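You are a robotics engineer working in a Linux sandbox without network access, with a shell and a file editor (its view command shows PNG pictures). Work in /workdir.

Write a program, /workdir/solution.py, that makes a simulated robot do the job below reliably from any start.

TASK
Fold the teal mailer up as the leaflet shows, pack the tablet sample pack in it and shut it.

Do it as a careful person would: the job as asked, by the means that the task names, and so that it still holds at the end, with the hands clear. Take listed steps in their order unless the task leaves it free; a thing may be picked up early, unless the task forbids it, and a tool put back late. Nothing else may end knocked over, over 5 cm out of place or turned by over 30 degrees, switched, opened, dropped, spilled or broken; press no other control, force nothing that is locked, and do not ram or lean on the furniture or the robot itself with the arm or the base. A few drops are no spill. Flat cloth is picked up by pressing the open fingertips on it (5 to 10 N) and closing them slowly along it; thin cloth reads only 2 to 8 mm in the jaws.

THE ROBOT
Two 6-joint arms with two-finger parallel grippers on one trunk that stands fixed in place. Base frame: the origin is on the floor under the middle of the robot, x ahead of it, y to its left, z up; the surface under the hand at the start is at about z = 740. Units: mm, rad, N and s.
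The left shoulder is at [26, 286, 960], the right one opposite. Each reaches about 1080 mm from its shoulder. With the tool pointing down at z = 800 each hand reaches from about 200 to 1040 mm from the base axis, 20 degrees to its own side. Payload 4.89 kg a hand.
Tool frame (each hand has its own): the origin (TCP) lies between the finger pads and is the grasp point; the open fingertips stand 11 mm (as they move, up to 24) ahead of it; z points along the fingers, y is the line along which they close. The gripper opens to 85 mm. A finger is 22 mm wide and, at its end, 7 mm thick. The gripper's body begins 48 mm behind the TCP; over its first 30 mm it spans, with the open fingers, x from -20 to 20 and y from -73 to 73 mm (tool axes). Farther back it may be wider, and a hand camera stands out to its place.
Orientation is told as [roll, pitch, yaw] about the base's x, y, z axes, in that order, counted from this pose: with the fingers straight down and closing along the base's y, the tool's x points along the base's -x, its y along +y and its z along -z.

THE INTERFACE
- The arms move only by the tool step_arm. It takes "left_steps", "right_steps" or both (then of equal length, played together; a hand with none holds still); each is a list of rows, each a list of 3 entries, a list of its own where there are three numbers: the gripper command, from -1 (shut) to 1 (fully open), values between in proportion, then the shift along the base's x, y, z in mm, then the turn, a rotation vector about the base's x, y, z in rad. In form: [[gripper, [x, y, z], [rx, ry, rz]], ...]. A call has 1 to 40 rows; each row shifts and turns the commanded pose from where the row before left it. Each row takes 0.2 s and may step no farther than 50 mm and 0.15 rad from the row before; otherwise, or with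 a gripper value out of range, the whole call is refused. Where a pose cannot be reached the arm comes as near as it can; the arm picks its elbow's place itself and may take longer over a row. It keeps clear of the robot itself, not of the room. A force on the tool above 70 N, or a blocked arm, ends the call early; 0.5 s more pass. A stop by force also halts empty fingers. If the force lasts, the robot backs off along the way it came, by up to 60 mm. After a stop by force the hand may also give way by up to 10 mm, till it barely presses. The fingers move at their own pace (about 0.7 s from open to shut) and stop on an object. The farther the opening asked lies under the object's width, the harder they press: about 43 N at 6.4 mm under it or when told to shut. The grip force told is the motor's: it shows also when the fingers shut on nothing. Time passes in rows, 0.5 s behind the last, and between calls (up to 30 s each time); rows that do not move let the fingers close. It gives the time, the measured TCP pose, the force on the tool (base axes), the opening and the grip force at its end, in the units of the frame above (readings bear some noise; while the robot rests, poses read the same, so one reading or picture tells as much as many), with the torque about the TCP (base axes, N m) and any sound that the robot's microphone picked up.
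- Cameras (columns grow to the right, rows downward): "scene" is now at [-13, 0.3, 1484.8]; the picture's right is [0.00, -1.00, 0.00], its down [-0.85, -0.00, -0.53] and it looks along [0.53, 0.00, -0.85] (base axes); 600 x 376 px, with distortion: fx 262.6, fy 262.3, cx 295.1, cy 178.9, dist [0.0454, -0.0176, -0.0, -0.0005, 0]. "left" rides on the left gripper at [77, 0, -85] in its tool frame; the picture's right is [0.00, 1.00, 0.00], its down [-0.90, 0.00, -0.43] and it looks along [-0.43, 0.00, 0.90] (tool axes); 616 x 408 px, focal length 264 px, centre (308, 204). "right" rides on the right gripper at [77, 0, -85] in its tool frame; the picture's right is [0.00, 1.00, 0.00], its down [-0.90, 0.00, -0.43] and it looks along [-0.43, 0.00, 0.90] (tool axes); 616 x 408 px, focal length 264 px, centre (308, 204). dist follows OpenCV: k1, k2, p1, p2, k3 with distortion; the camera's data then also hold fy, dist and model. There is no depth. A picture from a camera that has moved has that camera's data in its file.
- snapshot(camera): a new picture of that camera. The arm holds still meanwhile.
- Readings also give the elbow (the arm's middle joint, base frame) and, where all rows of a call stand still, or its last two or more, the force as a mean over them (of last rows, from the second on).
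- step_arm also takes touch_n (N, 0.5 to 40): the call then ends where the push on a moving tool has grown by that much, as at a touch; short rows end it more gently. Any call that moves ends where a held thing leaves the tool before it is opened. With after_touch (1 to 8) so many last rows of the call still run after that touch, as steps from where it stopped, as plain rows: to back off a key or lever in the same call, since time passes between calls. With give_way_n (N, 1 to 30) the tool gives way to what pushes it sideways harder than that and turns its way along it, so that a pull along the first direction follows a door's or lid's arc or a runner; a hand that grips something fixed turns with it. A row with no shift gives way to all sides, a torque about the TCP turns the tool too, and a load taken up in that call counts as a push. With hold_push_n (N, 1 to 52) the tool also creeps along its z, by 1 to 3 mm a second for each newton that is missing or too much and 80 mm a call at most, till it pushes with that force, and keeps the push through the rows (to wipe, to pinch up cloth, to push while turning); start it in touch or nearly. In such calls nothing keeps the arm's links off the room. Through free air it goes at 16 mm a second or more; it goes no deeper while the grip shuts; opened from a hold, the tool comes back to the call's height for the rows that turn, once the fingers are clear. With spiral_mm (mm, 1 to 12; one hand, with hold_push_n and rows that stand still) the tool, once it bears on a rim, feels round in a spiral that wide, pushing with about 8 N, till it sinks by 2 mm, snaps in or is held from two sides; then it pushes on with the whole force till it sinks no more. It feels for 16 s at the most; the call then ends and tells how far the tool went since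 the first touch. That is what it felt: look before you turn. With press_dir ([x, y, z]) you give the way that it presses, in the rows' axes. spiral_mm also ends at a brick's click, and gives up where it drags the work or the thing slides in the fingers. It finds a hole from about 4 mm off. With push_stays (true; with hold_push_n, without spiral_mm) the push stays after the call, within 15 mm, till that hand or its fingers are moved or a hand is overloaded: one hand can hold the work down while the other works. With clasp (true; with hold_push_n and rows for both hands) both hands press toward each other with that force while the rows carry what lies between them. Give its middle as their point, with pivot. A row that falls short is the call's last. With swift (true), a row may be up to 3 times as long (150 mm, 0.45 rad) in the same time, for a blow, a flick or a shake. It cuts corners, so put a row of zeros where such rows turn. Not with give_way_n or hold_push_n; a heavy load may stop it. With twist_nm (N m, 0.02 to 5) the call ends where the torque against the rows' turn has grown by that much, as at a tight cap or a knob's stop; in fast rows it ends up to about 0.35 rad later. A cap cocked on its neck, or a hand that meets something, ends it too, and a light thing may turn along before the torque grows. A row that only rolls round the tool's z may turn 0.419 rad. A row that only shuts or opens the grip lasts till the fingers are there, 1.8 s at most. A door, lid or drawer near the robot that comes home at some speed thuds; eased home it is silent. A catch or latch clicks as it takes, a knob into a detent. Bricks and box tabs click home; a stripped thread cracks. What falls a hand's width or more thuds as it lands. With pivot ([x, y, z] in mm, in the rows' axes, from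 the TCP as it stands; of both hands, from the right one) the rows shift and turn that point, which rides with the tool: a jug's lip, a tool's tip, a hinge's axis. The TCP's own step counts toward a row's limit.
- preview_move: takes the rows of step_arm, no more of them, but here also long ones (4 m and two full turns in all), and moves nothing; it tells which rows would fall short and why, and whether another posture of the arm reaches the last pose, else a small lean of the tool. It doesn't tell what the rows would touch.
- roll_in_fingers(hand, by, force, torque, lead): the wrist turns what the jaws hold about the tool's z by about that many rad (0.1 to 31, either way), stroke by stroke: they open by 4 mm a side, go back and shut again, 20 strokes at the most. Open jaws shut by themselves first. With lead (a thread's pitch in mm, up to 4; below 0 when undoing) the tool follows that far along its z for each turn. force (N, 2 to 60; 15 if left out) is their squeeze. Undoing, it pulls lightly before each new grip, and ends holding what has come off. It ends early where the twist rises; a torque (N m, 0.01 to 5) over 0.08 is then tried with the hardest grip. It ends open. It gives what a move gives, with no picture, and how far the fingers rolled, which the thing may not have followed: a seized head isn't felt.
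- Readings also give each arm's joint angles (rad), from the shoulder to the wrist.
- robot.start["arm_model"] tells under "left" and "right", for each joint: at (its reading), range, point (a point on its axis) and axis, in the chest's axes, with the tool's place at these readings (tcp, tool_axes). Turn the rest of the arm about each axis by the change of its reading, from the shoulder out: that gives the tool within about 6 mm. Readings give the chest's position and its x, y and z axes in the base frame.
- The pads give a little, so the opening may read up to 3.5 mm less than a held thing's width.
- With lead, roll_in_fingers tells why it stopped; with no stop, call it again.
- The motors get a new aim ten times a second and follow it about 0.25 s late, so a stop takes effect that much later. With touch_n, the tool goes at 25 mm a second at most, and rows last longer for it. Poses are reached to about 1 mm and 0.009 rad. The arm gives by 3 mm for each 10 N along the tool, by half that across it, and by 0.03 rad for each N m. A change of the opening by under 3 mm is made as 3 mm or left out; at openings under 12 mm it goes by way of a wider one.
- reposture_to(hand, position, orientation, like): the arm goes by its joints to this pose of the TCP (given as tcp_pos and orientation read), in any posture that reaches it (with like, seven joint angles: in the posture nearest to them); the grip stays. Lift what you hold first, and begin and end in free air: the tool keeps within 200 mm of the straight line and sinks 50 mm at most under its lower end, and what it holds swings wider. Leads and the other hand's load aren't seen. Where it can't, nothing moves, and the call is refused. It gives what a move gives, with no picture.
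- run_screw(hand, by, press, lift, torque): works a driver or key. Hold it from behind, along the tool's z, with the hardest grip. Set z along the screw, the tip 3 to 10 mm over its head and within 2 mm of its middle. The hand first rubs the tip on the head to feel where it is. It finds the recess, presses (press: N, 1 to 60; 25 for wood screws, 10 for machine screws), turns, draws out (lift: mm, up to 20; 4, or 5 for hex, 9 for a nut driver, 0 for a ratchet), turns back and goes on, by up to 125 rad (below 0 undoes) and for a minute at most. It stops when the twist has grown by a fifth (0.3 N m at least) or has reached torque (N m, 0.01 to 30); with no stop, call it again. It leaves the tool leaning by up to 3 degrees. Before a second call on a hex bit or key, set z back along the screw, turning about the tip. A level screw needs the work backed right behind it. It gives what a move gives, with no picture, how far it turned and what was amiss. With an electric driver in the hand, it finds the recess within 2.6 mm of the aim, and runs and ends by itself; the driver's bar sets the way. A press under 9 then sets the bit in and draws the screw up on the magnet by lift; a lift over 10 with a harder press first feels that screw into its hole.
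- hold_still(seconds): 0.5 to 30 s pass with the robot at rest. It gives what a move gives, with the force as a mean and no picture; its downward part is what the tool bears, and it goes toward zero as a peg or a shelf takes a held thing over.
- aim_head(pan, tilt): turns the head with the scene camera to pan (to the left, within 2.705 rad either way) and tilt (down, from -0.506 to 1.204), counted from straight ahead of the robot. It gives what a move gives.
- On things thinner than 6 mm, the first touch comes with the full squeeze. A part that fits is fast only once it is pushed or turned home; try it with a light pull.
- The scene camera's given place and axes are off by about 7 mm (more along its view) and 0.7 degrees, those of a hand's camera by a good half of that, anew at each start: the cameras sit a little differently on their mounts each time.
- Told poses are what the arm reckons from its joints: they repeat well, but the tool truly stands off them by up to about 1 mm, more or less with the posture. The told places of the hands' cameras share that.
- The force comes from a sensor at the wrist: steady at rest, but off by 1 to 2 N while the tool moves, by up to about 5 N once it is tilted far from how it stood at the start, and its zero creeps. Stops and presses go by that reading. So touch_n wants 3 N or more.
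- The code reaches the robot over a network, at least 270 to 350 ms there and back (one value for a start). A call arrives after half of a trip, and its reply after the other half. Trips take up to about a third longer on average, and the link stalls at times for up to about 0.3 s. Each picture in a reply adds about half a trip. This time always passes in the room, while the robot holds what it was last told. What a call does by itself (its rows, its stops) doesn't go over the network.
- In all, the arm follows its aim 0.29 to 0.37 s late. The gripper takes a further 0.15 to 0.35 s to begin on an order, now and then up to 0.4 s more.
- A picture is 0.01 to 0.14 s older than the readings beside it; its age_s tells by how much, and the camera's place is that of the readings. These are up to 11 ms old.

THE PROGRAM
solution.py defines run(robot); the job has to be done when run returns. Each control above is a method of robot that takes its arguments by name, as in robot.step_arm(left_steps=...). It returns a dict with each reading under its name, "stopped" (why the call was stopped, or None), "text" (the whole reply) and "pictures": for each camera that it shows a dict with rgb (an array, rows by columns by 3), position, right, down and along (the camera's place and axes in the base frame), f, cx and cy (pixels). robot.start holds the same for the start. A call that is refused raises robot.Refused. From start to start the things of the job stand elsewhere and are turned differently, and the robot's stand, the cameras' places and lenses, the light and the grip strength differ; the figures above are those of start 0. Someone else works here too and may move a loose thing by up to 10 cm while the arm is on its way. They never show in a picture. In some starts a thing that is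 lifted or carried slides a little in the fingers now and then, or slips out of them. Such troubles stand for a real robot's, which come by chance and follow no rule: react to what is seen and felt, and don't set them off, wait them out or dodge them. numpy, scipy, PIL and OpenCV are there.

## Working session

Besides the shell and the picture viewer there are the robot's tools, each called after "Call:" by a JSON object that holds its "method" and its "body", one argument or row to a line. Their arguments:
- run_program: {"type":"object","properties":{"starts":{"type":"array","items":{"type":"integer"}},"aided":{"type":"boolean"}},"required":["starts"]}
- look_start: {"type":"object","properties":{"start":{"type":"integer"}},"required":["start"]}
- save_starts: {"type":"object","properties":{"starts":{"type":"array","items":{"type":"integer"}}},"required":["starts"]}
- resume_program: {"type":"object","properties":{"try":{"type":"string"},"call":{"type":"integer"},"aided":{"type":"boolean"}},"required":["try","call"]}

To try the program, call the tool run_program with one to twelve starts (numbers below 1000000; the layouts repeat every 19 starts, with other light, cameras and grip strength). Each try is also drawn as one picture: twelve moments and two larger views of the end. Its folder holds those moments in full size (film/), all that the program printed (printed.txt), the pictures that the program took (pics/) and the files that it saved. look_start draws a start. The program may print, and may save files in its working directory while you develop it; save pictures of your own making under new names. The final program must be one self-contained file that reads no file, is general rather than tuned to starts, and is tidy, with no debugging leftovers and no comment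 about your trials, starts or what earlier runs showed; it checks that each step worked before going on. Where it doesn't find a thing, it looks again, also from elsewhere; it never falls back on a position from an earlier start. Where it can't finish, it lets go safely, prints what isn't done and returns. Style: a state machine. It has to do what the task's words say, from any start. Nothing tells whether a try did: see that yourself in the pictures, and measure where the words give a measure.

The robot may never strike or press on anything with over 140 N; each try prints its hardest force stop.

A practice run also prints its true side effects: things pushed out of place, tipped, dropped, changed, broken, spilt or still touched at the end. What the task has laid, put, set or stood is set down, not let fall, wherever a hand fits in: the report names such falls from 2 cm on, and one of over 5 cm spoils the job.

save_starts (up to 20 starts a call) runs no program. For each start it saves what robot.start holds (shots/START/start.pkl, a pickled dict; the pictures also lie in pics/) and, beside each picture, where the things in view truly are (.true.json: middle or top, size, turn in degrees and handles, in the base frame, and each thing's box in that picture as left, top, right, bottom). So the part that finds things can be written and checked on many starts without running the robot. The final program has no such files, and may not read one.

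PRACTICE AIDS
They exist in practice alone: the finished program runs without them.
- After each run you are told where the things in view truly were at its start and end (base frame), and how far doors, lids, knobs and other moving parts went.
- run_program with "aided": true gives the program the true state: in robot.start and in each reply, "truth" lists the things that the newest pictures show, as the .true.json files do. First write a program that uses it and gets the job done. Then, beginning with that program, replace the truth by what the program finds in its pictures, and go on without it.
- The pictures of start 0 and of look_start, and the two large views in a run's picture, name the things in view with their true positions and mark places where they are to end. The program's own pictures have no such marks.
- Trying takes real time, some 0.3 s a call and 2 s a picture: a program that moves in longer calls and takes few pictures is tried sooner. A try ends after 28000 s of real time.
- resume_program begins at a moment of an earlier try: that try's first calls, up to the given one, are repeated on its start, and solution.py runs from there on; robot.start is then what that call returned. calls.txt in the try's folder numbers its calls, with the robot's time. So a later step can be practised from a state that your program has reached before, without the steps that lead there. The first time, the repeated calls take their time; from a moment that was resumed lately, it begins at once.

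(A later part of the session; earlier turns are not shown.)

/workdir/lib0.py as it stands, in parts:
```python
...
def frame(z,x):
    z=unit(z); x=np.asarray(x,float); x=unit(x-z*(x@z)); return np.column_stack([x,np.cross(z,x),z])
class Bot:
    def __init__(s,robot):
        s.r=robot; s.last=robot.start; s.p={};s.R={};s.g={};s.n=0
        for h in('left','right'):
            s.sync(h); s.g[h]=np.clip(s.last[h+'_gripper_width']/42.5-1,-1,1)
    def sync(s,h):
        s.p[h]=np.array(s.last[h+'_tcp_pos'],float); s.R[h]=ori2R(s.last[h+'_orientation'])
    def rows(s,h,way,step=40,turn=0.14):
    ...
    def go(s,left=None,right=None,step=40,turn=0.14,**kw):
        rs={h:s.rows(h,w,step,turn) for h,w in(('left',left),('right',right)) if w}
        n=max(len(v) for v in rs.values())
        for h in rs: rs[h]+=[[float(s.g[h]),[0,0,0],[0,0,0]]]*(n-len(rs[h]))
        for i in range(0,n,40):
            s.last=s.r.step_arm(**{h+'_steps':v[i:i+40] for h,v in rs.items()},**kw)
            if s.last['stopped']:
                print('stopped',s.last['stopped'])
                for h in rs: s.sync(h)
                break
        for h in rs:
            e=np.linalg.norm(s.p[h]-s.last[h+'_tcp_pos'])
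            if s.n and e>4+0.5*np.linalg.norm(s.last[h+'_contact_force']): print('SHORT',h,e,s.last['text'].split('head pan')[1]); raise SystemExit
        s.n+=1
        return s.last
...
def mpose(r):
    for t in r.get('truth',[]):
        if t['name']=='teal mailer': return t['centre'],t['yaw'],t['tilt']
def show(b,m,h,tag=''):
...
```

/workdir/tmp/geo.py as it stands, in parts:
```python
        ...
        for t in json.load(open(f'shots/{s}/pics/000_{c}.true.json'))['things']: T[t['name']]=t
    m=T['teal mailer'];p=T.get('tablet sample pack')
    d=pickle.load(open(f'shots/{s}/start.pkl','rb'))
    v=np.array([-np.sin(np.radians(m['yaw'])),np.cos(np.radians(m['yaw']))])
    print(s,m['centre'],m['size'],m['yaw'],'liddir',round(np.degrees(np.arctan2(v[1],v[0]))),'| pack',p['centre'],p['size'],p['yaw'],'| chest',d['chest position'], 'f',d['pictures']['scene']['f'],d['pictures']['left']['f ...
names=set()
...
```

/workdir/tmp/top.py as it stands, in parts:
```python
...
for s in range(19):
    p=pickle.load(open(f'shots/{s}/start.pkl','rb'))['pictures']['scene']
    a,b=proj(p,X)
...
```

```bash
mkdir -p /workdir/sim; cd /workdir; cat > sim/local.py <<'EOF'
"""Local stand-in for the robot: mailer + two floating grippers, arms checked kinematically."""
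import numpy as np, mujoco, cv2, pickle, copy
from scipy.spatial.transform import Rotation as Rot
R0=np.diag([-1.,1.,-1.])
ARM=pickle.load(open('/workdir/shots/0/start.pkl','rb'))['arm_model']
T=2.8
def panels():
    P={}
    rect=lambda a,b,c,d:[(a,c),(b,c),(b,d),(a,d)]
    P['base']=(None,(0,0),(1,0),rect(-93,93,-56.5,56.5),0)
    P['front wall']=('base',(0,-56.5),(-1,0),rect(-90,90,-111.5,-56.5),180)
    P['back wall']=('base',(0,56.5),(1,0),rect(-90,90,56.5,111.5),180)
    P['lid']=('back wall',(0,111.5),(1,0),rect(-82,82,111.5,221),164)
    P['tuck flap']=('lid',(0,221),(1,0),[(-77,221),(77,221),(77,248),(71,262),(57,268),(-57,268),(-71,262),(-77,248)],154)
    for n,s in(('right',1),('left',-1)):
        m=lambda L:[(s*a,b) for a,b in L]
        for w,t in(('front',-1),('back',1)):
            P[f'{n} {w} ear']=(w+' wall',(s*90,0),(0,-s),[(s*a,t*b) for a,b in[(90,59),(141,59),(141,94),(116,108),(90,109)]],50)
        P[n+' lid wing']=('lid',(s*82,0),(0,-s),m([(82,113),(102,124),(118,141),(126,161),(126,199),(82,215)]),102)
        P[n+' outer wall']=('base',(s*93,0),(0,-s),m(rect(93,148,-57,57)),113)
        P[n+' wall top']=(n+' outer wall',(s*148,0),(0,-s),m(rect(148,155,-53,53)),106)
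        P[n+' inner wall']=(n+' wall top',(s*155,0),(0,-s),m([(155,-52),(206.5,-50.5),(206.5,50.5),(155,52)]),104)
    return P
PAN=panels()
def S(v,k=1e-3): return ' '.join('%.6g'%(x*k) for x in np.ravel(v))
def xml(mu_card=.3):
    A=[];B=[];EQ=[];ACT=[];EX=[]
    def mesh(name,v): A.append(f'<mesh name="{name}" vertex="{S(v)}"/>'); return name
    def prism(poly,h): return [(x,a,b) for a,b in poly for x in(-h,h)]
    def panel(n):
        par,o,ax,poly,L=PAN[n]; po=PAN[par][1] if par else (0,0)
        p=np.array(poly,float)-o; area=cv2.contourArea(p.astype('f4'))
        s=f'<body name="{n}" pos="{S([o[0]-po[0],o[1]-po[1],0])}">'
        s+=f'<joint name="{n}" axis="{ax[0]} {ax[1]} 0" damping="{1.5e-5*L}" armature="2e-5" frictionloss="{L/180*.006}"/>' if par else '<freejoint name="base"/>'
        att=f'name="{n}" mass="{area*4.5e-7}" friction="{mu_card}" rgba=".15 .62 .6 1" contype="1" conaffinity="15"'
        if len(poly)==4 and 'inner' not in n: s+=f'<geom type="box" pos="{S([*p.mean(0),0])}" size="{S([*np.ptp(p,axis=0)/2,T/2])}" {att}/>'
        else: s+=f'<geom type="mesh" mesh="{mesh(n,[(a,b,z) for a,b in p for z in(-T/2,T/2)])}" {att}/>'
        for c in PAN:
            if PAN[c][0]==n: s+=panel(c)
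        return s+'</body>'
    B.append(panel('base'))
    ring=lambda r,z:[(r*np.cos(a),r*np.sin(a),z) for a in np.arange(12)*np.pi/6]
    box=lambda x,y,z:[(a*x,b*y,z) for a in(-1,1) for b in(-1,1)]
    mesh('gbase',np.array(ring(37.5,-4)+ring(37.5,35)+box(30,40,50)+box(20,38,62)+box(15,20,76))-[0,0,138.5])
    mesh('spring',prism([(-4,4),(4,-4),(41,40),(33,48),(-4,-4),(41,48)],19.5))
    mesh('foll',prism([(-22,2),(-22,12),(-18.5,23),(-16,23),(5,3),(5,-4),(-3,-5),(-18,0)],13.5))
    mesh('coup',prism([(-6,-4),(6,-4),(12,50),(0,53)],9))
    mesh('driv',prism([(-7,-7),(-7,7),(36,2),(36,-10)],11))
    for h,bit in(('left',2),('right',4)):
        G=f'contype="{bit}" conaffinity="{15-bit}" rgba=".25 .25 .28 1" friction=".3"'
        s=f'<body name="{h}" gravcomp="1"><inertial pos="0 0 0" mass="2" diaginertia=".01 .01 .01"/>'
        for i,ax in enumerate(np.eye(3)): s+=f'<joint name="{h}{i}" type="slide" axis="{S(ax,1)}" stiffness="2400" damping="240"/>'
        s+=f'<joint name="{h}b" type="ball" stiffness="33" damping="3.3"/><geom name="{h} body" type="mesh" mesh="gbase" {G}/>'
        s+=f'<geom name="{h} camera" type="box" pos=".081 0 -.098" euler="0 -.445 0" size=".022 .024 .015" {G}/><geom name="{h} bracket" type="box" pos=".055 0 -.128" size=".035 .02 .012" {G}/>'
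        for f,e in(('a',0),('b',np.pi)):
            J='armature=".002" damping=".05"'; n=h+f
            s+=f'''<body euler="0 0 {e}" pos="0 0 -.1385"><body gravcomp="1" pos="0 .0132 .0609"><joint name="{n}s" axis="1 0 0" range="0 .81" limited="true" solreflimit=".004 1" solimplimit=".99 .999 .001" {J}/><geom name="{n} link" type="mesh" mesh="spring" mass=".02" {G}/>
<body gravcomp="1" pos="0 .055 .0375"><joint name="{n}f" axis="1 0 0" pos="0 -.018 .0065" {J}/><geom name="{n} follower" type="mesh" mesh="foll" mass=".02" pos="0 0 0" {G}/>
<geom name="{n} pad" type="box" pos="0 -.0245 .03227" size=".011 .001 .01875" mass=".003" priority="1" condim="4" {G.replace('friction=".3"','friction=".7 .003"').replace('.25 .25 .28','.6 .6 .6')}/>
<geom name="{n} finger" type="box" pos="0 -.021 .03222" size=".011 .0025 .0187" mass=".003" {G}/></body></body>
<body gravcomp="1" pos="0 .0306 .0549"><joint name="{n}d" axis="1 0 0" {J}/><geom name="{n} driver" type="mesh" mesh="driv" mass=".01" {G}/>
<body gravcomp="1" pos="0 .0315 -.0041"><joint name="{n}c" axis="1 0 0" {J}/><geom name="{n} coupler" type="mesh" mesh="coup" mass=".01" {G}/></body></body></body>'''
            E='solref=".004 1" solimp=".99 .999 .001"'
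            EQ+=[f'<joint joint1="{n}f" joint2="{n}s" polycoef="0 -1 0 0 0" {E}/>',f'<joint joint1="{n}d" joint2="{n}s" {E}/>',f'<joint joint1="{n}c" joint2="{n}s" polycoef="0 0 0 0 0" {E}/>']
        EQ.append(f'<joint joint1="{h}as" joint2="{h}bs" {E}/>')
        ACT.append(f'<position name="{h}" joint="{h}as" kp="80" kv="2" forcerange="-4.8 4.8"/>')
        B.append(s+'</body>')
        for i,r in enumerate(RAD): B.append(f'<body name="{h}L{i}" mocap="true"><geom name="{h}L{i}" type="capsule" size="{r/1e3} {LEN[i]/2e3}" contype="0" conaffinity="0" rgba=".8 .8 .85 1"/></body>')
    B.append('<body name="pack"><freejoint name="pack"/><geom name="pack" type="box" size=".055 .026 .014" mass=".11" friction=".4" contype="8" conaffinity="15" rgba=".2 .3 .9 1"/></body>')
    return f'''<mujoco><compiler angle="radian"/><option timestep=".001" integrator="implicitfast" cone="elliptic" impratio="10"><flag multiccd="enable"/></option>
<default><geom solref=".004 1" solimp=".95 .99 .001"/></default><asset>{''.join(A)}</asset><worldbody><geom name="table" type="plane" pos="0 0 .74" size="2 2 .1" friction=".45" contype="8" conaffinity="15" rgba=".85 .68 .45 1"/>{''.join(B)}</worldbody>
<equality>{''.join(EQ)}</equality><actuator>{''.join(ACT)}</actuator></mujoco>'''
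RAD=[58,44,42,42,40]; LEN=[425,392,150,100,80]
def fk(h,q):
    a=ARM[h]; R=np.eye(3); t=np.zeros(3); pts=[];ax=[]
    for i in range(7):
        p=np.array(a['point'][i]); w=np.array(a['axis'][i]); pts.append(R@p+t+[0,0,960]); ax.append(R@w)
        if i==2: continue
        Q=cv2.Rodrigues(w/np.linalg.norm(w)*(q[i]-a['at'][i]))[0]; t=R@(p-Q@p)+t; R=R@Q
    return R@a['tcp']+t+[0,0,960],R@np.array(a['tool_axes']).T,np.array(pts),np.array(ax)
def ik(h,q,p,R):
    q=np.array(q,float); lim=np.array(ARM[h]['range'])
    for _ in range(40):
        p1,R1,pts,ax=fk(h,q); e=np.r_[(p-p1)/300,cv2.Rodrigues(R@R1.T)[0].ravel()]
        if np.abs(e).max()<2e-4: break
        J=np.hstack([np.cross(ax,p1-pts)/300,ax]).T
        dq=J.T@np.linalg.solve(J@J.T+1e-4*np.eye(6),e); q=np.clip(q+dq*min(1,.3/np.abs(dq).max()),lim[:,0],lim[:,1])
    return q,np.abs(e).max()*300
def links(h,q):
    p,R,P,ax=fk(h,q); n=(P[5]-P[4])/127
    el=P[4]+(P[3]-P[4])-n*((P[3]-P[4])@n)
    z=R[:,2]
    return [(P[1],P[3]),(el,P[4]),(P[4],P[5]+n*23),(P[5],P[6]),(P[6]-z*15,P[6]+z*65)]
ENV=([0,13,17,22,45,87,110,133,160,200],[0,.215,.275,.29,.26,.21,.17,.155,.14,.12])
class Refused(Exception): pass
class Robot:
    Refused=Refused
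    def __init__(s,c=(420,-60),yaw=-90,pack=(420,330,0),mu=.3,stiff=1.):
        s.m=mujoco.MjModel.from_xml_string(xml(mu)); s.d=mujoco.MjData(s.m); m,d=s.m,s.d
        s.names=[n for n in PAN if n!='base']; s.j=np.array([m.joint(n).id for n in s.names]); s.qa=m.jnt_qposadr[s.j]
        s.L=np.array([PAN[n][4]/180*stiff for n in s.names]); s.mx=np.zeros(len(s.j)); s.mn=s.mx.copy(); s.creep=s.mx.copy(); s.lock=set()
        qz=lambda a:[np.cos(np.radians(a)/2),0,0,np.sin(np.radians(a)/2)]
        d.joint('base').qpos=[c[0]/1e3,c[1]/1e3,.7414,*qz(yaw)]; d.joint('pack').qpos=[pack[0]/1e3,pack[1]/1e3,.754,*qz(pack[2])]
        s.p={};s.R={};s.g={};s.w={};s.q={}
        for h in('left','right'):
            s.q[h]=np.array(ARM[h]['at']); s.p[h],R,_,_=fk(h,s.q[h]); s.R[h]=R0.copy(); s.g[h]=1; s.w[h]=85.; s.aim(h,s.p[h],R0)
            a=m.joint(h+'0').qposadr[0]; d.qpos[a:a+7]=m.qpos_spring[a:a+7]
        s.frames=[];s.notes={};s.film=0;s.touch={};s.peak=0;s.tag='';s.tick(.1); s.start=s.reply()
    def aim(s,h,p,R):
        a=s.m.joint(h+'0').qposadr[0]; s.m.qpos_spring[a:a+3]=p/1e3; q=np.zeros(4); mujoco.mju_mat2Quat(q,R.ravel()); s.m.qpos_spring[a+3:a+7]=q
    def pose(s,h): b=s.d.body(h); return b.xpos*1e3,b.xmat.reshape(3,3).copy()
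    def force(s,h):
        a=s.m.joint(h+'0').dofadr[0]; return s.d.qfrc_constraint[a:a+3].copy()
    def angles(s): return dict(zip(s.names,np.degrees(s.d.qpos[s.qa])))
    def tick(s,dt):
        m,d=s.m,s.d
        for _ in range(int(round(dt/.01))):
            th=np.degrees(d.qpos[s.qa]); s.mx=np.maximum(s.mx,th); s.mn=np.minimum(s.mn,th)
            big=np.maximum(np.maximum(s.mx,-s.mn),13); rest=.565*(np.maximum(s.mx-13,0)-np.maximum(-s.mn-13,0))
            k=np.interp(big,*ENV)/np.radians(big-.565*(big-13))*s.L
            s.creep+=np.maximum(.66*(th-13)-rest-s.creep,0)*.01/3*(th>13); s.creep=np.minimum(s.creep,np.maximum(.66*(s.mx-13)-rest,0)); rest=rest+s.creep
            for n in('left','right'):
                ii=[s.names.index(f'{n} {w}') for w in('outer wall','wall top','inner wall')]
                if n not in s.lock and th[ii].sum()>255:
                    b=d.body(n+' inner wall'); sg=1 if n=='right' else -1
                    tip=d.body('base').xmat.reshape(3,3).T@(b.xpos+b.xmat.reshape(3,3)@[sg*.0545,0,0]-d.body('base').xpos)*1e3
                    if abs(abs(tip[0])-86)<2 and tip[2]<2: s.lock.add(n); print('   [click %s]'%n)
                if n in s.lock: k[ii]=5; rest[ii]=90
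            m.jnt_stiffness[s.j]=k; m.qpos_spring[s.qa]=np.radians(rest)
            for h in s.g:
                s.w[h]+=np.clip((s.g[h]+1)*42.5-s.w[h],-1.3,1.3); w=s.w[h]-6*(s.w[h]<.1)
                d.actuator(h).ctrl=np.arcsin(37/57.49)-np.arcsin((w/2-5.7)/57.49)
            mujoco.mj_step(m,d,10)
    def note(s,key,val):
        key=(s.tag,key); s.notes[key]=min(s.notes.get(key,1e9),val)
    def check(s):
        m,d=s.m,s.d
        for h in s.g:
            s.q[h],e=ik(h,s.q[h],s.p[h],s.R[h]); lim=np.array(ARM[h]['range'])
            if e>1: s.note(h+' UNREACHABLE',-e)
            for i in(0,1,3,4,5,6):
                g=np.degrees(min(s.q[h][i]-lim[i,0],lim[i,1]-s.q[h][i]))
                if g<8: s.note(f'{h} joint{i} margin',g)
            if abs(np.sin(s.q[h][5]))<.25: s.note(h+' wrist singular',abs(np.sin(s.q[h][5])))
            for i,(a,b) in enumerate(links(h,s.q[h])):
                k=m.body(f'{h}L{i}').mocapid[0]; d.mocap_pos[k]=(a+b)/2e3; q=np.zeros(4); mujoco.mju_quatZ2Vec(q,b-a); d.mocap_quat[k]=q
        mujoco.mj_kinematics(m,d)
        if not hasattr(s,'pairs'):
            N=[m.geom(i).name for i in range(m.ngeom)]; s.N=N
            hand=lambda h:[i for i,n in enumerate(N) if n.startswith(h) and n not in PAN]
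            other=[i for i,n in enumerate(N) if n in PAN or n in('table','pack')]
            s.pairs=np.array([(a,b) for a in hand('left') for b in hand('right')]+[(a,b) for h in s.g for a in hand(h) if 'pad' not in N[a] and 'finger' not in N[a] for b in other])
        a,b=s.pairs.T; near=np.linalg.norm(d.geom_xpos[a]-d.geom_xpos[b],axis=1)<m.geom_rbound[a]+m.geom_rbound[b]+.025
        near|=(b==0)&(d.geom_xpos[a,2]-m.geom_rbound[a]<.76)
        for a,b in s.pairs[near]:
            g=mujoco.mj_geomDistance(m,d,a,b,.03,None)*1e3; both=s.N[b].startswith('right') and s.N[b] not in PAN
            if g<(20 if both or 'L' in s.N[a] else 8 if 'camera' in s.N[a] else 2.5) and g!=0: s.note(f'{s.N[a]} | {s.N[b]}',g)
        if s.film and d.time>=s.film_t: s.film_t+=s.film; s.shot()
    def shot(s,view=None): s.frames.append(s.render(*(view or s.view)))
    def render(s,az,el,dist=650,at=(0,0,60),W=400,H=300,f=620):
        m,d=s.m,s.d; B=d.body('base'); R=B.xmat.reshape(3,3); az=np.radians(az)+np.arctan2(R[1,0],R[0,0]); el=np.radians(el)
        z=-np.array([np.cos(az)*np.cos(el),np.sin(az)*np.cos(el),np.sin(el)]); x=np.cross(z,[0,0,1.]); x/=np.linalg.norm(x); y=np.cross(z,x)
        o=B.xpos+R@at/1e3-z*dist/1e3; u,v=np.meshgrid(np.arange(W)-W/2,np.arange(H)-H/2)
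        V=u[...,None]*x+v[...,None]*y+f*z; V/=np.linalg.norm(V,axis=2,keepdims=True)
        g=np.zeros(W*H,np.int32); t=np.zeros(W*H); n=np.zeros(W*H*3)
        mujoco.mj_multiRay(m,d,o,V.ravel(),None,1,-1,g,t,n,W*H,10)
        n=n.reshape(-1,3); im=(m.geom_rgba[g,2::-1]*(.55+.45*np.abs(n@(np.array([.2,.35,.6])-z*.6))).clip(0,1.1)[:,None]*255).clip(0,255).reshape(H,W,3); g=g.reshape(H,W); im[g<0]=230
        im[1:,1:][(g[1:,1:]!=g[:-1,1:])|(g[1:,1:]!=g[1:,:-1])]*=.5
        im=im.astype('u1'); cv2.putText(im,'%.1f %s'%(d.time,s.tag),(4,14),0,.45,(0,0,200),1); return im
    def record(s,dt,*view): s.film=dt; s.film_t=s.d.time; s.view=view
    def save(s,name='/workdir/tmp/a.png',cols=4):
        F=s.frames+[s.frames[0]*0]*(-len(s.frames)%cols); cv2.imwrite(name,np.vstack([np.hstack(F[i:i+cols]) for i in range(0,len(F),cols)])); s.frames=[]
    def report(s):
        for k,v in s.notes.items(): print('   !',k[0],':',k[1],round(v,1))
        s.notes={}
    def contacts(s):
        out={};f=np.zeros(6)
        for i,c in enumerate(s.d.contact):
            mujoco.mj_contactForce(s.m,s.d,i,f); k=s.m.geom(c.geom1).name+'|'+s.m.geom(c.geom2).name; out[k]=out.get(k,0)+f[0]
        return {k:round(float(v),1) for k,v in out.items() if v>.3}
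    def step_arm(s,left_steps=None,right_steps=None,touch_n=None,swift=False,**kw):
        rows={h:r for h,r in(('left',left_steps),('right',right_steps)) if r}; stop=None
        n=len(next(iter(rows.values()))); assert 1<=n<=40 and all(len(r)==n for r in rows.values())
        f0={h:s.force(h) for h in rows}
        for i in range(n):
            sub=10
            for h,r in rows.items():
                g,dp,rv=r[i]; assert abs(g)<=1 and np.linalg.norm(dp)<=50.001*(1+2*swift) and np.linalg.norm(rv)<=.15001*(1+2*swift),r[i]; s.g[h]=g
                if touch_n: sub=max(sub,int(np.linalg.norm(dp)/.5))
            for k in range(sub):
                for h,r in rows.items():
                    s.p[h]=s.p[h]+np.array(r[i][1])/sub; s.R[h]=cv2.Rodrigues(np.array(r[i][2],float)/sub)[0]@s.R[h]; s.aim(h,s.p[h],s.R[h])
                s.tick(.02)
                for h in rows:
                    F=s.force(h); s.peak=max(s.peak,np.linalg.norm(F))
                    if touch_n and np.linalg.norm(rows[h][i][1])>0 and np.linalg.norm(F-f0[h])>touch_n: stop=f'stopped in row {i+1} ({h} hand): touch'
                if stop: break
            s.check()
            if stop:
                for h in s.g: s.p[h],s.R[h]=s.pose(h); s.aim(h,s.p[h],s.R[h])
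                break
        s.tick(.7); s.check(); return s.reply(stop)
    def hold_still(s,seconds): s.tick(seconds); s.check(); return s.reply()
    def snapshot(s,camera): return s.reply()
    def reply(s,stop=None):
        d=s.d; r={'t':round(d.time,1),'stopped':stop,'text':'','pictures':{},'arm_model':ARM,'chest position':[0,0,960.],'chest axes':np.eye(3).tolist()}
        for h in s.g:
            p,R=s.pose(h); q=d.joint(h+'as').qpos[0]
            r.update({h+'_tcp_pos':p,h+'_orientation':Rot.from_matrix(R@R0.T).as_euler('xyz'),h+'_contact_force':s.force(h),h+'_gripper_width':round(2*(5.7+57.49*np.sin(np.arcsin(37/57.49)-q)),1),h+'_joint angles':s.q[h].tolist()})
        r['truth']=[{'name':'teal mailer '+n,'now':round(float(a),1)} for n,a in s.angles().items()]
        for n,b in(('teal mailer','base'),('tablet sample pack','pack')):
            R=d.body(b).xmat.reshape(3,3); r['truth'].append({'name':n,'centre':np.round(d.body(b).xpos*1e3,1).tolist(),'yaw':round(float(np.degrees(np.arctan2(R[1,0],R[0,0]))),1),'tilt':round(float(np.degrees(np.arccos(min(1,R[2,2])))),1)})
        return r
    def preset(s,ang):
        """Puts creases at rest at these angles, as after a fold and a long hold."""
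        for n,a in ang.items():
            i=s.names.index(n); s.mx[i]=a/.65+13; s.creep[i]=a-.565*a/.65; s.d.qpos[s.qa[i]]=np.radians(a)
        s.tick(.3); s.start=s.reply()
if __name__=='__main__':
    import time; r=Robot(); t=time.time()
    r.step_arm(left_steps=[[-1,[-20,0,-15],[0,0,0]]]*10,right_steps=[[1,[-15,30,-15],[0,0,.1]]]*10); print(time.time()-t,r.reply()['left_gripper_width']); t=time.time()
    for v in((-90,20,900),(0,10,900),(-120,40,1300)): r.shot(v)
    print(time.time()-t); r.save(cols=3); r.report()
    for h in r.g: print(h,r.pose(h)[0],r.d.geom(h+'a pad').xpos*1e3)
EOF
python sim/local.py
```

```text
0.49683666229248047 -1.3
0.29841089248657227
left [444.80361599 131.         826.20271174] [444.80361969 131.33264018 820.89728727]
right [408.40271217 -97.90542433 838.20271176] [371.7994455  -74.40112469 845.86524974]
```

View /workdir/tmp/a.png

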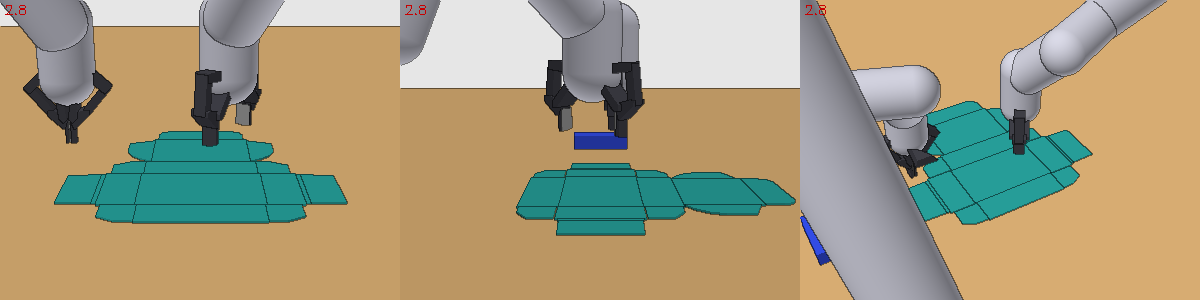

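```bash
cd /workdir; python - <<'EOF'
s=open('sim/local.py').read()
s=s.replace("(P[5],P[6]),(P[6]-z*15,P[6]+z*65)]","(P[5],P[6]-z*100),(P[6]-z*120,P[6]-z*30)]").replace("LEN=[425,392,150,100,80]","LEN=[425,392,150,100,90]").replace('range="0 .81"','range="0 .797"')
open('sim/local.py','w').write(s)
EOF
python sim/local.py; python - <<'EOF'
import cv2,numpy as np,glob
a=cv2.imread('/workdir/tmp/a.png')
f=sorted(glob.glob('/workdir/runs/015_start12/film/*')); print(f)
b=cv2.imread(f[9]); print(b.shape)
b=cv2.resize(b,(1200,int(b.shape[0]*1200/b.shape[1])))
cv2.imwrite('/workdir/tmp/a.png',np.vstack([a,b]))
EOF
```

```text
0.4239332675933838 0.1
0.2050633430480957
left [444.80361599 131.         826.20271174] [444.80361974 132.07312606 820.8196163 ]
right [408.40271217 -97.90542433 838.20271176] [371.7994455  -74.40112469 845.86524974]
['/workdir/runs/015_start12/film/00_0s.png', '/workdir/runs/015_start12/film/01_3s.png', '/workdir/runs/015_start12/film/02_3s.png', '/workdir/runs/015_start12/film/03_10s.png', '/workdir/runs/015_start12/film/04_10s.png', '/workdir/runs/015_start12/film/05_19s.png', '/workdir/runs/015_start12/film/06_19s.png', '/workdir/runs/015_start12/film/07_25s.png', '/workdir/runs/015_start12/film/08_25s.png', '/workdir/runs/015_start12/film/09_25s.png', '/workdir/runs/015_start12/film/10_25s.png', '/workdir/runs/015_start12/film/11_26s.png']
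(400, 640, 3)
```

View /workdir/tmp/a.png

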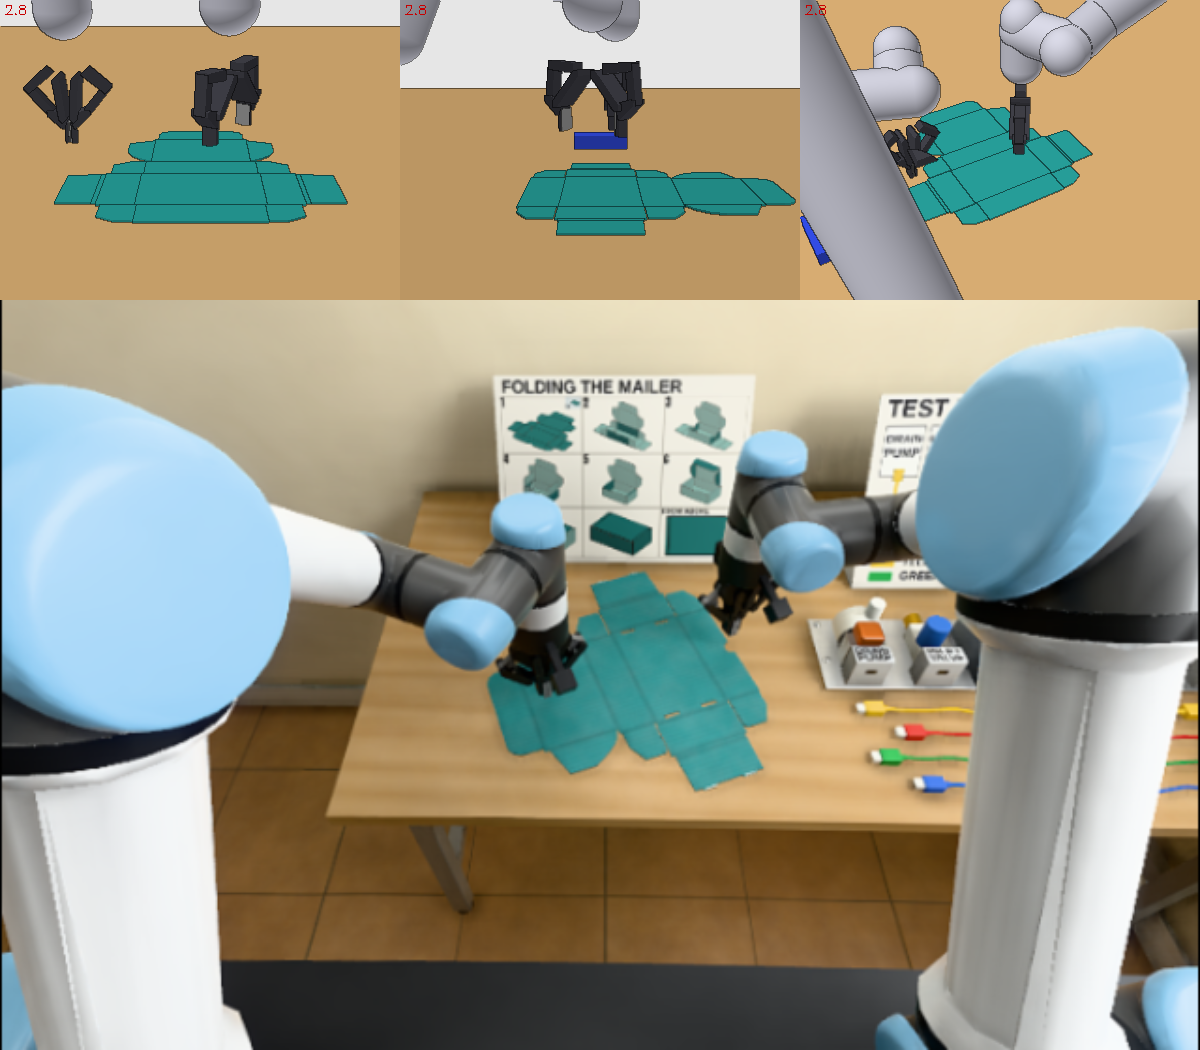

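```bash
cd /workdir; python - <<'EOF'
s=open('sim/local.py').read()
s=s.replace('''damping="3.3"/><geom name="{h} body" type="mesh" mesh="gbase" {G}/>\'''','''damping="3.3"/><body gravcomp="1"><geom name="{h} body" type="mesh" mesh="gbase" mass=".01" {G}/>\'''')
s=s.replace('''size=".022 .024 .015" {G}/>''','''size=".021 .021 .012" mass=".01" {G}/>''').replace('''size=".035 .02 .012" {G}/>''','''size=".035 .015 .008" mass=".01" {G}/></body>''')
open('sim/local.py','w').write(s)
EOF
mkdir -p parts; cat > parts/motion.py <<'EOF'
from collections import namedtuple

import cv2
import numpy as np
from scipy.spatial.transform import Rotation

HANDS = ("left", "right")
X, Y, Z = np.eye(3)
TOOL_DOWN = np.diag([-1.0, 1.0, -1.0])
OPEN = 85.0
STIFFNESS = 2.3            # N for each mm that a hand is told to go into a surface
FAST, STEADY, SLOW, CREEP = 50.0, 20.0, 8.0, 3.0   # mm a row


class Trouble(Exception):
    """A step did not go as planned."""


def sin(degrees):
    return np.sin(np.radians(degrees))


def cos(degrees):
    return np.cos(np.radians(degrees))


def vec(*values):
    return np.array(values, float)


def unit(v):
    return np.asarray(v, float) / np.linalg.norm(v)


def turn(axis, degrees):
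    return cv2.Rodrigues(np.radians(degrees) * np.asarray(axis, float))[0]


def wrap(degrees):
    return (degrees + 180.0) % 360.0 - 180.0


def steps(first, last, most):
    """Evenly spaced values from first to last, no farther apart than most."""
    return np.linspace(first, last, int(np.ceil(abs(last - first) / most)) + 1)


def leaning(toward, degrees):
    """The direction of a tool that points down with its wrist leaning toward a side."""
    return -sin(degrees) * unit(toward) - cos(degrees) * Z


def fingertip_reach(opening):
    """How far the fingertips stand ahead of the TCP."""
    return np.sqrt(57.5 ** 2 - (opening / 2 - 5.7) ** 2) - 33.6


Pose = namedtuple("Pose", "tcp axes opening pace")


class Frame:
    """An upright frame on the table; poses of the hands are given in it."""

    def __init__(self, origin, yaw):
        self.origin, self.yaw, self.axes = np.array(origin, float), wrap(yaw), turn(Z, yaw)

    def point(self, local):
        return self.origin + np.asarray(local, float) @ self.axes.T

    def local(self, point):
        return (np.asarray(point, float) - self.origin) @ self.axes

    def tips(self, point, along, camera, opening=0.0, pace=FAST, finger=None, against=None):
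        """The pose with the middle between the fingertips at point.

        finger: the pad's end of the finger on that side is at point instead.
        against: the shut fingertips touch a surface with this normal at point.
        """
        z = unit(along)
        x = unit(camera - z * np.dot(camera, z))
        y = np.cross(z, x)
        tip = np.array(point, float)
        if finger is not None:
            tip -= y * np.sign(y @ finger) * opening / 2
        if against is not None:
            tip += against * (11 * abs(x @ against) + (7 + opening / 2) * abs(y @ against))
        tcp = self.point(tip - z * fingertip_reach(opening))
        return Pose(tcp, self.axes @ np.column_stack([x, y, z]), opening, pace)


def shifted(pose, by, pace=None, opening=None):
    return Pose(pose.tcp + by, pose.axes, pose.opening if opening is None else opening, pace or pose.pace)


class Arms:
    """Turns lists of poses into rows of step_arm and keeps the commanded poses."""

    FREE_YAW = {"left": -30.0, "right": 30.0}   # the middle of each wrist's range

    def __init__(self, robot):
        self.robot, self.reading, self.pose = robot, robot.start, {}
        for hand in HANDS:
            self.pose[hand] = self.measured(hand)

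    def measured(self, hand):
        axes = Rotation.from_euler("xyz", self.reading[hand + "_orientation"]).as_matrix() @ TOOL_DOWN
        opening = self.pose[hand].opening if hand in self.pose else min(OPEN, self.width(hand))
        return Pose(np.array(self.reading[hand + "_tcp_pos"], float), axes, opening, FAST)

    def width(self, hand):
        return self.reading[hand + "_gripper_width"]

    def force(self, hand):
        return np.array(self.reading[hand + "_contact_force"], float)

    def lean_and_yaw(self, hand, axes):
        """Splits an orientation into a lean from straight down and a yaw within the wrist's range."""
        axis = np.cross(-Z, axes[:, 2])
        lean = axis / max(np.linalg.norm(axis), 1e-9) * np.arccos(np.clip(-axes[2, 2], -1, 1))
        flat = cv2.Rodrigues(-lean)[0] @ axes @ TOOL_DOWN
        middle = self.FREE_YAW[hand]
        return np.append(lean, np.radians(middle + wrap(np.degrees(np.arctan2(flat[1, 0], flat[0, 0])) - middle)))

    def rows(self, hand, way):
        rows, last = [], self.pose[hand]
        for pose in way:
            a, b = self.lean_and_yaw(hand, last.axes), self.lean_and_yaw(hand, pose.axes)
            count = max(1, np.linalg.norm(pose.tcp - last.tcp) / (pose.pace * 0.999), np.linalg.norm(b - a) / 0.149)
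            count, axes = int(np.ceil(count)), last.axes
            for angles in np.linspace(a, b, count + 1)[1:]:
                before = axes
                axes = cv2.Rodrigues(angles[:3])[0] @ turn(Z, np.degrees(angles[3])) @ TOOL_DOWN
                rows.append([float(2 * pose.opening / OPEN - 1), ((pose.tcp - last.tcp) / count).tolist(),
                             Rotation.from_matrix(axes @ before.T).as_rotvec().tolist()])
            last = pose
        self.pose[hand] = last
        return rows

    def move(self, ways, **options):
        """Plays the ways, {hand: poses}, together."""
        rows = {hand: self.rows(hand, way) for hand, way in ways.items()}
        count = max(map(len, rows.values()))
        for own in rows.values():
            own += [[own[-1][0], [0.0] * 3, [0.0] * 3]] * (count - len(own))
        for first in range(0, count, 40):
            call = {hand + "_steps": own[first:first + 40] for hand, own in rows.items()}
            self.reading = self.robot.step_arm(**call, **options)
            if self.reading["stopped"]:
                for hand in HANDS:
                    self.pose[hand] = self.measured(hand)
                if "touch_n" in options:
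                    return
                raise Trouble(self.reading["stopped"])

    def wait(self, seconds):
        self.reading = self.robot.hold_still(seconds=seconds)
EOF
cat > sim/t0.py <<'EOF'
import sys; sys.path[:0]=['/workdir/sim','/workdir/parts']
from local import *; from motion import *
for h in HANDS:
  for p in((350,0,800),(500,-100,800),(700,-200,800),(400,-300,800),(400,200,800)):
    q,e=ik(h,ARM[h]['at'],np.array(p,float),R0); q2,_=ik(h,q,np.array(p,float),turn(Z,20)@R0)
    print(h,p,np.round(np.degrees(q)),round(e,1),'dq6/dyaw',np.round(np.degrees(q2-q)[6]/20))
EOF
python sim/t0.py
```

```text
left (350, 0, 800) [ 40.  22.   0. 121. 143.  90.  40.] 0.1 dq6/dyaw 1.0
left (500, -100, 800) [ 38.  39.   0.  91. 130.  90.  38.] 0.0 dq6/dyaw 1.0
left (700, -200, 800) [ 35.  69.   0.  32. 101.  90.  35.] 0.0 dq6/dyaw 1.0
left (400, -300, 800) [ 55.  52.   0.  65. 117.  90.  55.] 0.0 dq6/dyaw 1.0
left (400, 200, 800) [ 14.  11.   0. 138. 149.  90.  14.] 0.0 dq6/dyaw 1.0
right (350, 0, 800) [ 40.  22.   0. 121. 143.  90.  40.] 0.0 dq6/dyaw -1.0
right (500, -100, 800) [ 22.  25.   0. 116. 141.  90.  22.] 0.0 dq6/dyaw -1.0
right (700, -200, 800) [  8.  38.   0.  92. 130.  90.   8.] 0.0 dq6/dyaw -1.0
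right (400, -300, 800) [ -2.   6.   0. 145. 150.  90.  -2.] 0.0 dq6/dyaw -1.0
right (400, 200, 800) [ 50.  41.   0.  86. 127.  90.  50.] 0.0 dq6/dyaw -1.0
```

```bash
cd /workdir; cat > parts/folds.py <<'EOF'
from motion import *

CARD = 2.8
HALF = CARD / 2


class Flap:
    """A part of the blank that turns up from the table about one crease, in the mailer's frame."""

    def __init__(self, hinge, outward, length):
        self.hinge, self.outward, self.length = vec(*hinge, HALF), vec(*outward), length

    def along(self, angle):
        return cos(angle) * self.outward + sin(angle) * Z

    def outer_normal(self, angle):
        return sin(angle) * self.outward - cos(angle) * Z

    def outer_face(self, angle, radius):
        return self.hinge + radius * self.along(angle) + HALF * self.outer_normal(angle)


class Folds:
    """The motions that fold the mailer; self.box is its frame."""

    def __init__(self, arms):
        self.arms, self.box = arms, None

    def log(self, tag):
        pass

    def over(self, hand, pose, height):
        """The way to a pose: up to this height over the table, across, and down."""
        level = self.box.origin[2] + height + 24
        now = self.arms.pose[hand]
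        way = [shifted(now, Z * (level - now.tcp[2]), FAST)] if now.tcp[2] < level - 1 else []
        return way + [shifted(pose, Z * max(0.0, level - pose.tcp[2]), FAST), shifted(pose, 0, FAST)]

    def press(self, hand, spot, along, camera, force, height, opening=0.0):
        """The way to hold the blank down at a spot."""
        pose = self.box.tips(vec(*spot, CARD), along, camera, opening, against=Z)
        near = shifted(pose, 7 * Z)
        return self.over(hand, near, height) + [near, shifted(pose, -Z * force / STIFFNESS, CREEP + 1)]

    def lift_off(self, hand, height=40):
        now = self.arms.pose[hand]
        return [shifted(now, Z * height, STEADY)]

    def crease(self, hand, flap, camera, angle, push, height, others):
        """Bends a flat flap up by the friction of a pad on its edge, so that it stays off the table."""
        def pad(point, pace):
            return self.box.tips(point, leaning(flap.outward, 7), camera, 36, pace, finger=flap.outward)

        def edge(a, beyond):
            return flap.hinge - HALF * Z + (flap.length + beyond) * flap.along(a)

        start = edge(0, 7)
        down = 0.2 * Z
        self.arms.move({hand: self.over(hand, pad(start + 7 * Z, FAST), height), **others})
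        self.log('ready')
        way = [pad(start + down, CREEP)] * 3 + [pad(edge(0, -push[0]) + down, CREEP)] * 2
        for a in steps(0, angle, 280 / flap.length)[1:]:
            way.append(pad(edge(a, -np.interp(a, (0, angle / 3), push)), SLOW))
        self.arms.move({hand: way})
        self.log('creased')
        self.arms.move({hand: [pad(edge(angle, 0) + 14 * flap.outward, SLOW), pad(edge(angle / 2, 25), STEADY)]})
        self.log('let go')
EOF
cat > sim/dev.py <<'EOF'
import sys,os,pickle; sys.path[:0]=['/workdir/sim','/workdir/parts']
from local import Robot, mujoco
from folds import *
SH={'front wall':'F','back wall':'B','lid':'lid','tuck flap':'tuck'}
def short(n): return SH.get(n) or n[0].upper()+''.join(w[0] for w in n.split()[1:])
class Dev(Folds):
    def __init__(s,r,err=(0,0,0,0)): super().__init__(Arms(r)); s.r=r; s.err=err; s.look(); s.con=False
    def look(s):
        t=s.r.reply()['truth'][-2]; s.box=Frame([*t['centre'][:2],740]+np.array(s.err[:3]),t['yaw']+s.err[3])
    def log(s,tag):
        r=s.r; t=r.reply()['truth'][-2]
        print('%5.1f %-9s'%(r.d.time,tag),*['%s%s'%(h[0],np.round(r.force(h)@s.box.axes).astype(int).tolist()) for h in HANDS],np.round(s.box.local(t['centre']),1).tolist(),round(wrap(t['yaw']-s.box.yaw),1),t['tilt'],' '.join('%s=%.0f'%(short(k),v) for k,v in r.angles().items() if abs(v)>1))
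        if s.con: print('      ',{k:v for k,v in r.contacts().items() if 'table' not in k})
        r.report(); r.tag=tag
def save(s,name): pickle.dump(s,open('/workdir/tmp/%s.st'%name,'wb'))
def load(name): return pickle.load(open('/workdir/tmp/%s.st'%name,'rb'))
EOF
cat > sim/t1.py <<'EOF'
from dev import *
for name in ('front','side','lid'):
  for err in ((0,0,0,0),):
    r=Robot((440,-60),-90); j=Dev(r,err); print(name)
    if name=='front': j.crease('right',Flap((30,-56.5),-Y,55),X,45,(5,7),60,{'left':j.press('left',(20,25),leaning((-.6,1,0),35),-X,30,60)})
    if name=='side': j.crease('right',Flap((151,0),X,55.5),-Y,50,(3,6),60,{'left':j.press('left',(-30,0),leaning(-X,20),-Y,25,60)})
    if name=='lid': j.crease('right',Flap((10,100),Y,168),X,30,(3,5),60,{'left':j.press('left',(0,10),leaning(-X,20),-Y,25,60)})
    j.arms.wait(.5); j.log('rest')
EOF
python sim/t1.py
```

```text
front
  4.6 ready     l[0, 0, 31] r[0, 0, 0] [0.0, 0.0, 1.3] 0.0 0.0 
  9.3 creased   l[0, 2, 31] r[0, 0, 0] [0.1, 1.3, 1.3] 0.3 0.0 F=14
 11.0 let go    l[0, 1, 31] r[0, 0, 0] [0.1, 1.3, 1.3] 0.3 0.0 F=14
 11.5 rest      l[0, 1, 31] r[0, 0, 0] [0.1, 1.3, 1.3] 0.3 0.0 F=14
side
  3.4 ready     l[0, 0, 26] r[0, 0, 0] [0.0, 0.0, 1.3] 0.0 0.0 
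  8.1 creased   l[-1, 0, 26] r[0, 0, 0] [-0.7, 0.0, 1.3] 0.0 0.0 Rwt=2 Riw=12
  9.8 let go    l[-1, 0, 26] r[0, 0, 0] [-0.7, 0.0, 1.3] 0.0 0.0 Rwt=2 Riw=12
 10.3 rest      l[0, 0, 26] r[0, 0, 0] [-0.7, 0.0, 1.3] 0.0 0.0 Rwt=2 Riw=12
lid
  3.6 ready     l[0, 0, 26] r[0, 0, 0] [0.0, 0.0, 1.3] 0.0 0.0 
  9.9 creased   l[0, -1, 26] r[0, 0, 0] [-0.0, -0.9, 1.3] 0.0 0.0 lid=2
 11.8 let go    l[0, -1, 26] r[0, 0, 0] [-0.0, -0.9, 1.3] 0.0 0.0 lid=2
 12.3 rest      l[0, 0, 26] r[0, 0, 0] [-0.0, -0.9, 1.3] 0.0 0.0 lid=2
```

```bash
cd /workdir; cat > build.py <<'EOF'
import sys,re
out=[]
for f in sys.argv[1:]:
    s=open(f).read()
    s=re.sub(r'^from (motion|folds|vision|model|aid|job|plan) import \*\n','',s,flags=re.M)
    out.append(s.strip('\n'))
open('/workdir/solution.py','w').write('\n\n\n'.join(out)+'\n')
EOF
cat > parts/aid.py <<'EOF'
from folds import *
import pickle
SH={'front wall':'F','back wall':'B','lid':'lid','tuck flap':'tuck'}
def short(n): return SH.get(n) or n[0].upper()+''.join(w[0] for w in n.split()[1:])
def note(*a):
    with open('log.txt','a') as f: print(*a,file=f)
class Aided(Folds):
    def __init__(s,robot): super().__init__(Arms(robot)); s.robot=robot; s.seen={}; s.look()
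    def truth(s):
        for t in s.arms.reading.get('truth',[]): s.seen[t['name']]=t
        return s.seen
    def look(s):
        t=s.truth()['teal mailer']; s.box=Frame([*t['centre'][:2],740],t['yaw'])
    def angle(s,n): return s.truth().get('teal mailer '+n,{}).get('now',np.nan)
    def snap(s,cam,name=None):
        r=s.arms.reading=s.robot.snapshot(camera=cam); s.truth()
        if name: pickle.dump(r,open(name+'.pkl','wb'))
    def log(s,tag):
        a=s.arms; T=s.truth(); t=T['teal mailer']
        note('%5.1f %-9s'%(a.reading['t'],tag),*['%s%s e%.0f w%.0f'%(h[0],np.round(a.force(h)@s.box.axes).astype(int).tolist(),np.linalg.norm(a.pose[h].tcp-a.reading[h+'_tcp_pos']),a.width(h)) for h in HANDS],np.round(s.box.local(t['centre'])).astype(int).tolist(),round(wrap(t['yaw']-s.box.yaw)),t['tilt'],' '.join('%s=%.0f'%(short(k[12:]),v['now']) for k,v in sorted(T.items()) if abs(v.get('now',0))>1.5),*(['SOUND',a.reading['text'].split('sound')[1][:80]] if 'sound' in a.reading['text'] else []))
EOF
cat > tmp/e2.py <<'EOF'
def run(robot):
    j=Aided(robot); a=j.arms
    var={462:0,414:1,410:2,457:3,416:4,472:5}[int(j.box.origin[0])]
    tilt,w=[(7,36),(2.5,85),(4,55)][var%3]; extra=2*(var//3)
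    note('variant',tilt,w,extra)
    a.move({h:[Pose(vec(420,s*400,1000),TOOL_DOWN,OPEN,FAST)] for h,s in(('left',1),('right',-1))}); j.snap('scene','sc')
    sd=1 if j.box.point((200,0,0))[0]>j.box.point((-200,0,0))[0] else -1
    for name,flap,spot,ang,push in(('side',Flap((sd*151,0),sd*X,55.5),(-sd*40,0),50,(3,6)),('lid',Flap((0,100),Y,168),(0,0),28,(3,5)),('front',Flap((30,-56.5),-Y,55),(25,40),45,(5,7))):
        j.look(); b=j.box; push=np.array(push)+extra
        hand='left' if (b.axes@flap.outward)[1]>0 else 'right'; other=HANDS[hand=='left']
        side=np.cross(flap.outward,Z); best=lambda h,c:max((c,-c),key=lambda c:-(b.axes@c)@vec(cos(a.FREE_YAW[h]),sin(a.FREE_YAW[h]),0))
        cam=best(hand,side)
        pad=lambda p,pace:b.tips(p,leaning(flap.outward,tilt),cam,w,pace,finger=flap.outward)
        edge=lambda x,beyond:flap.hinge-HALF*Z+(flap.length+beyond)*flap.along(x)
        start=edge(0,7); down=(7*sin(tilt)-1.2)*Z
        try:
            a.move({hand:j.over(hand,pad(start+7*Z,FAST),90),other:j.press(other,spot,leaning(-flap.outward,32 if name=='front' else 15),best(other,side),28,90)}); j.log(name)
            a.move({hand:[pad(start+down,CREEP)]*3+[pad(edge(0,-push[0])+down,CREEP)]*2}); j.log('push')
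            A=steps(0,ang,280/flap.length)[1:]; way=[pad(edge(x,-np.interp(x,(0,ang/3),push)),SLOW) for x in A]; n=len(way)//3
            for part in(way[:n],way[n:2*n],way[2*n:]):
                try: a.move({hand:part})
                except Trouble as e: note(e)
                j.log('up')
            a.move({hand:[pad(edge(ang,0)+14*flap.outward,SLOW),pad(edge(ang/2,25),STEADY)]}); j.log('let go')
        except Trouble as e: note(e)
        try: a.move({h:j.lift_off(h,70) for h in HANDS})
        except Trouble as e: note(e)
        a.move({h:[Pose(vec(470,s*230-100,900),a.pose[h].axes,a.pose[h].opening,FAST)] for h,s in(('left',1),('right',-1))}); j.log('rest')
EOF
python build.py parts/motion.py parts/folds.py parts/aid.py tmp/e2.py
```

```text
(no output)
```

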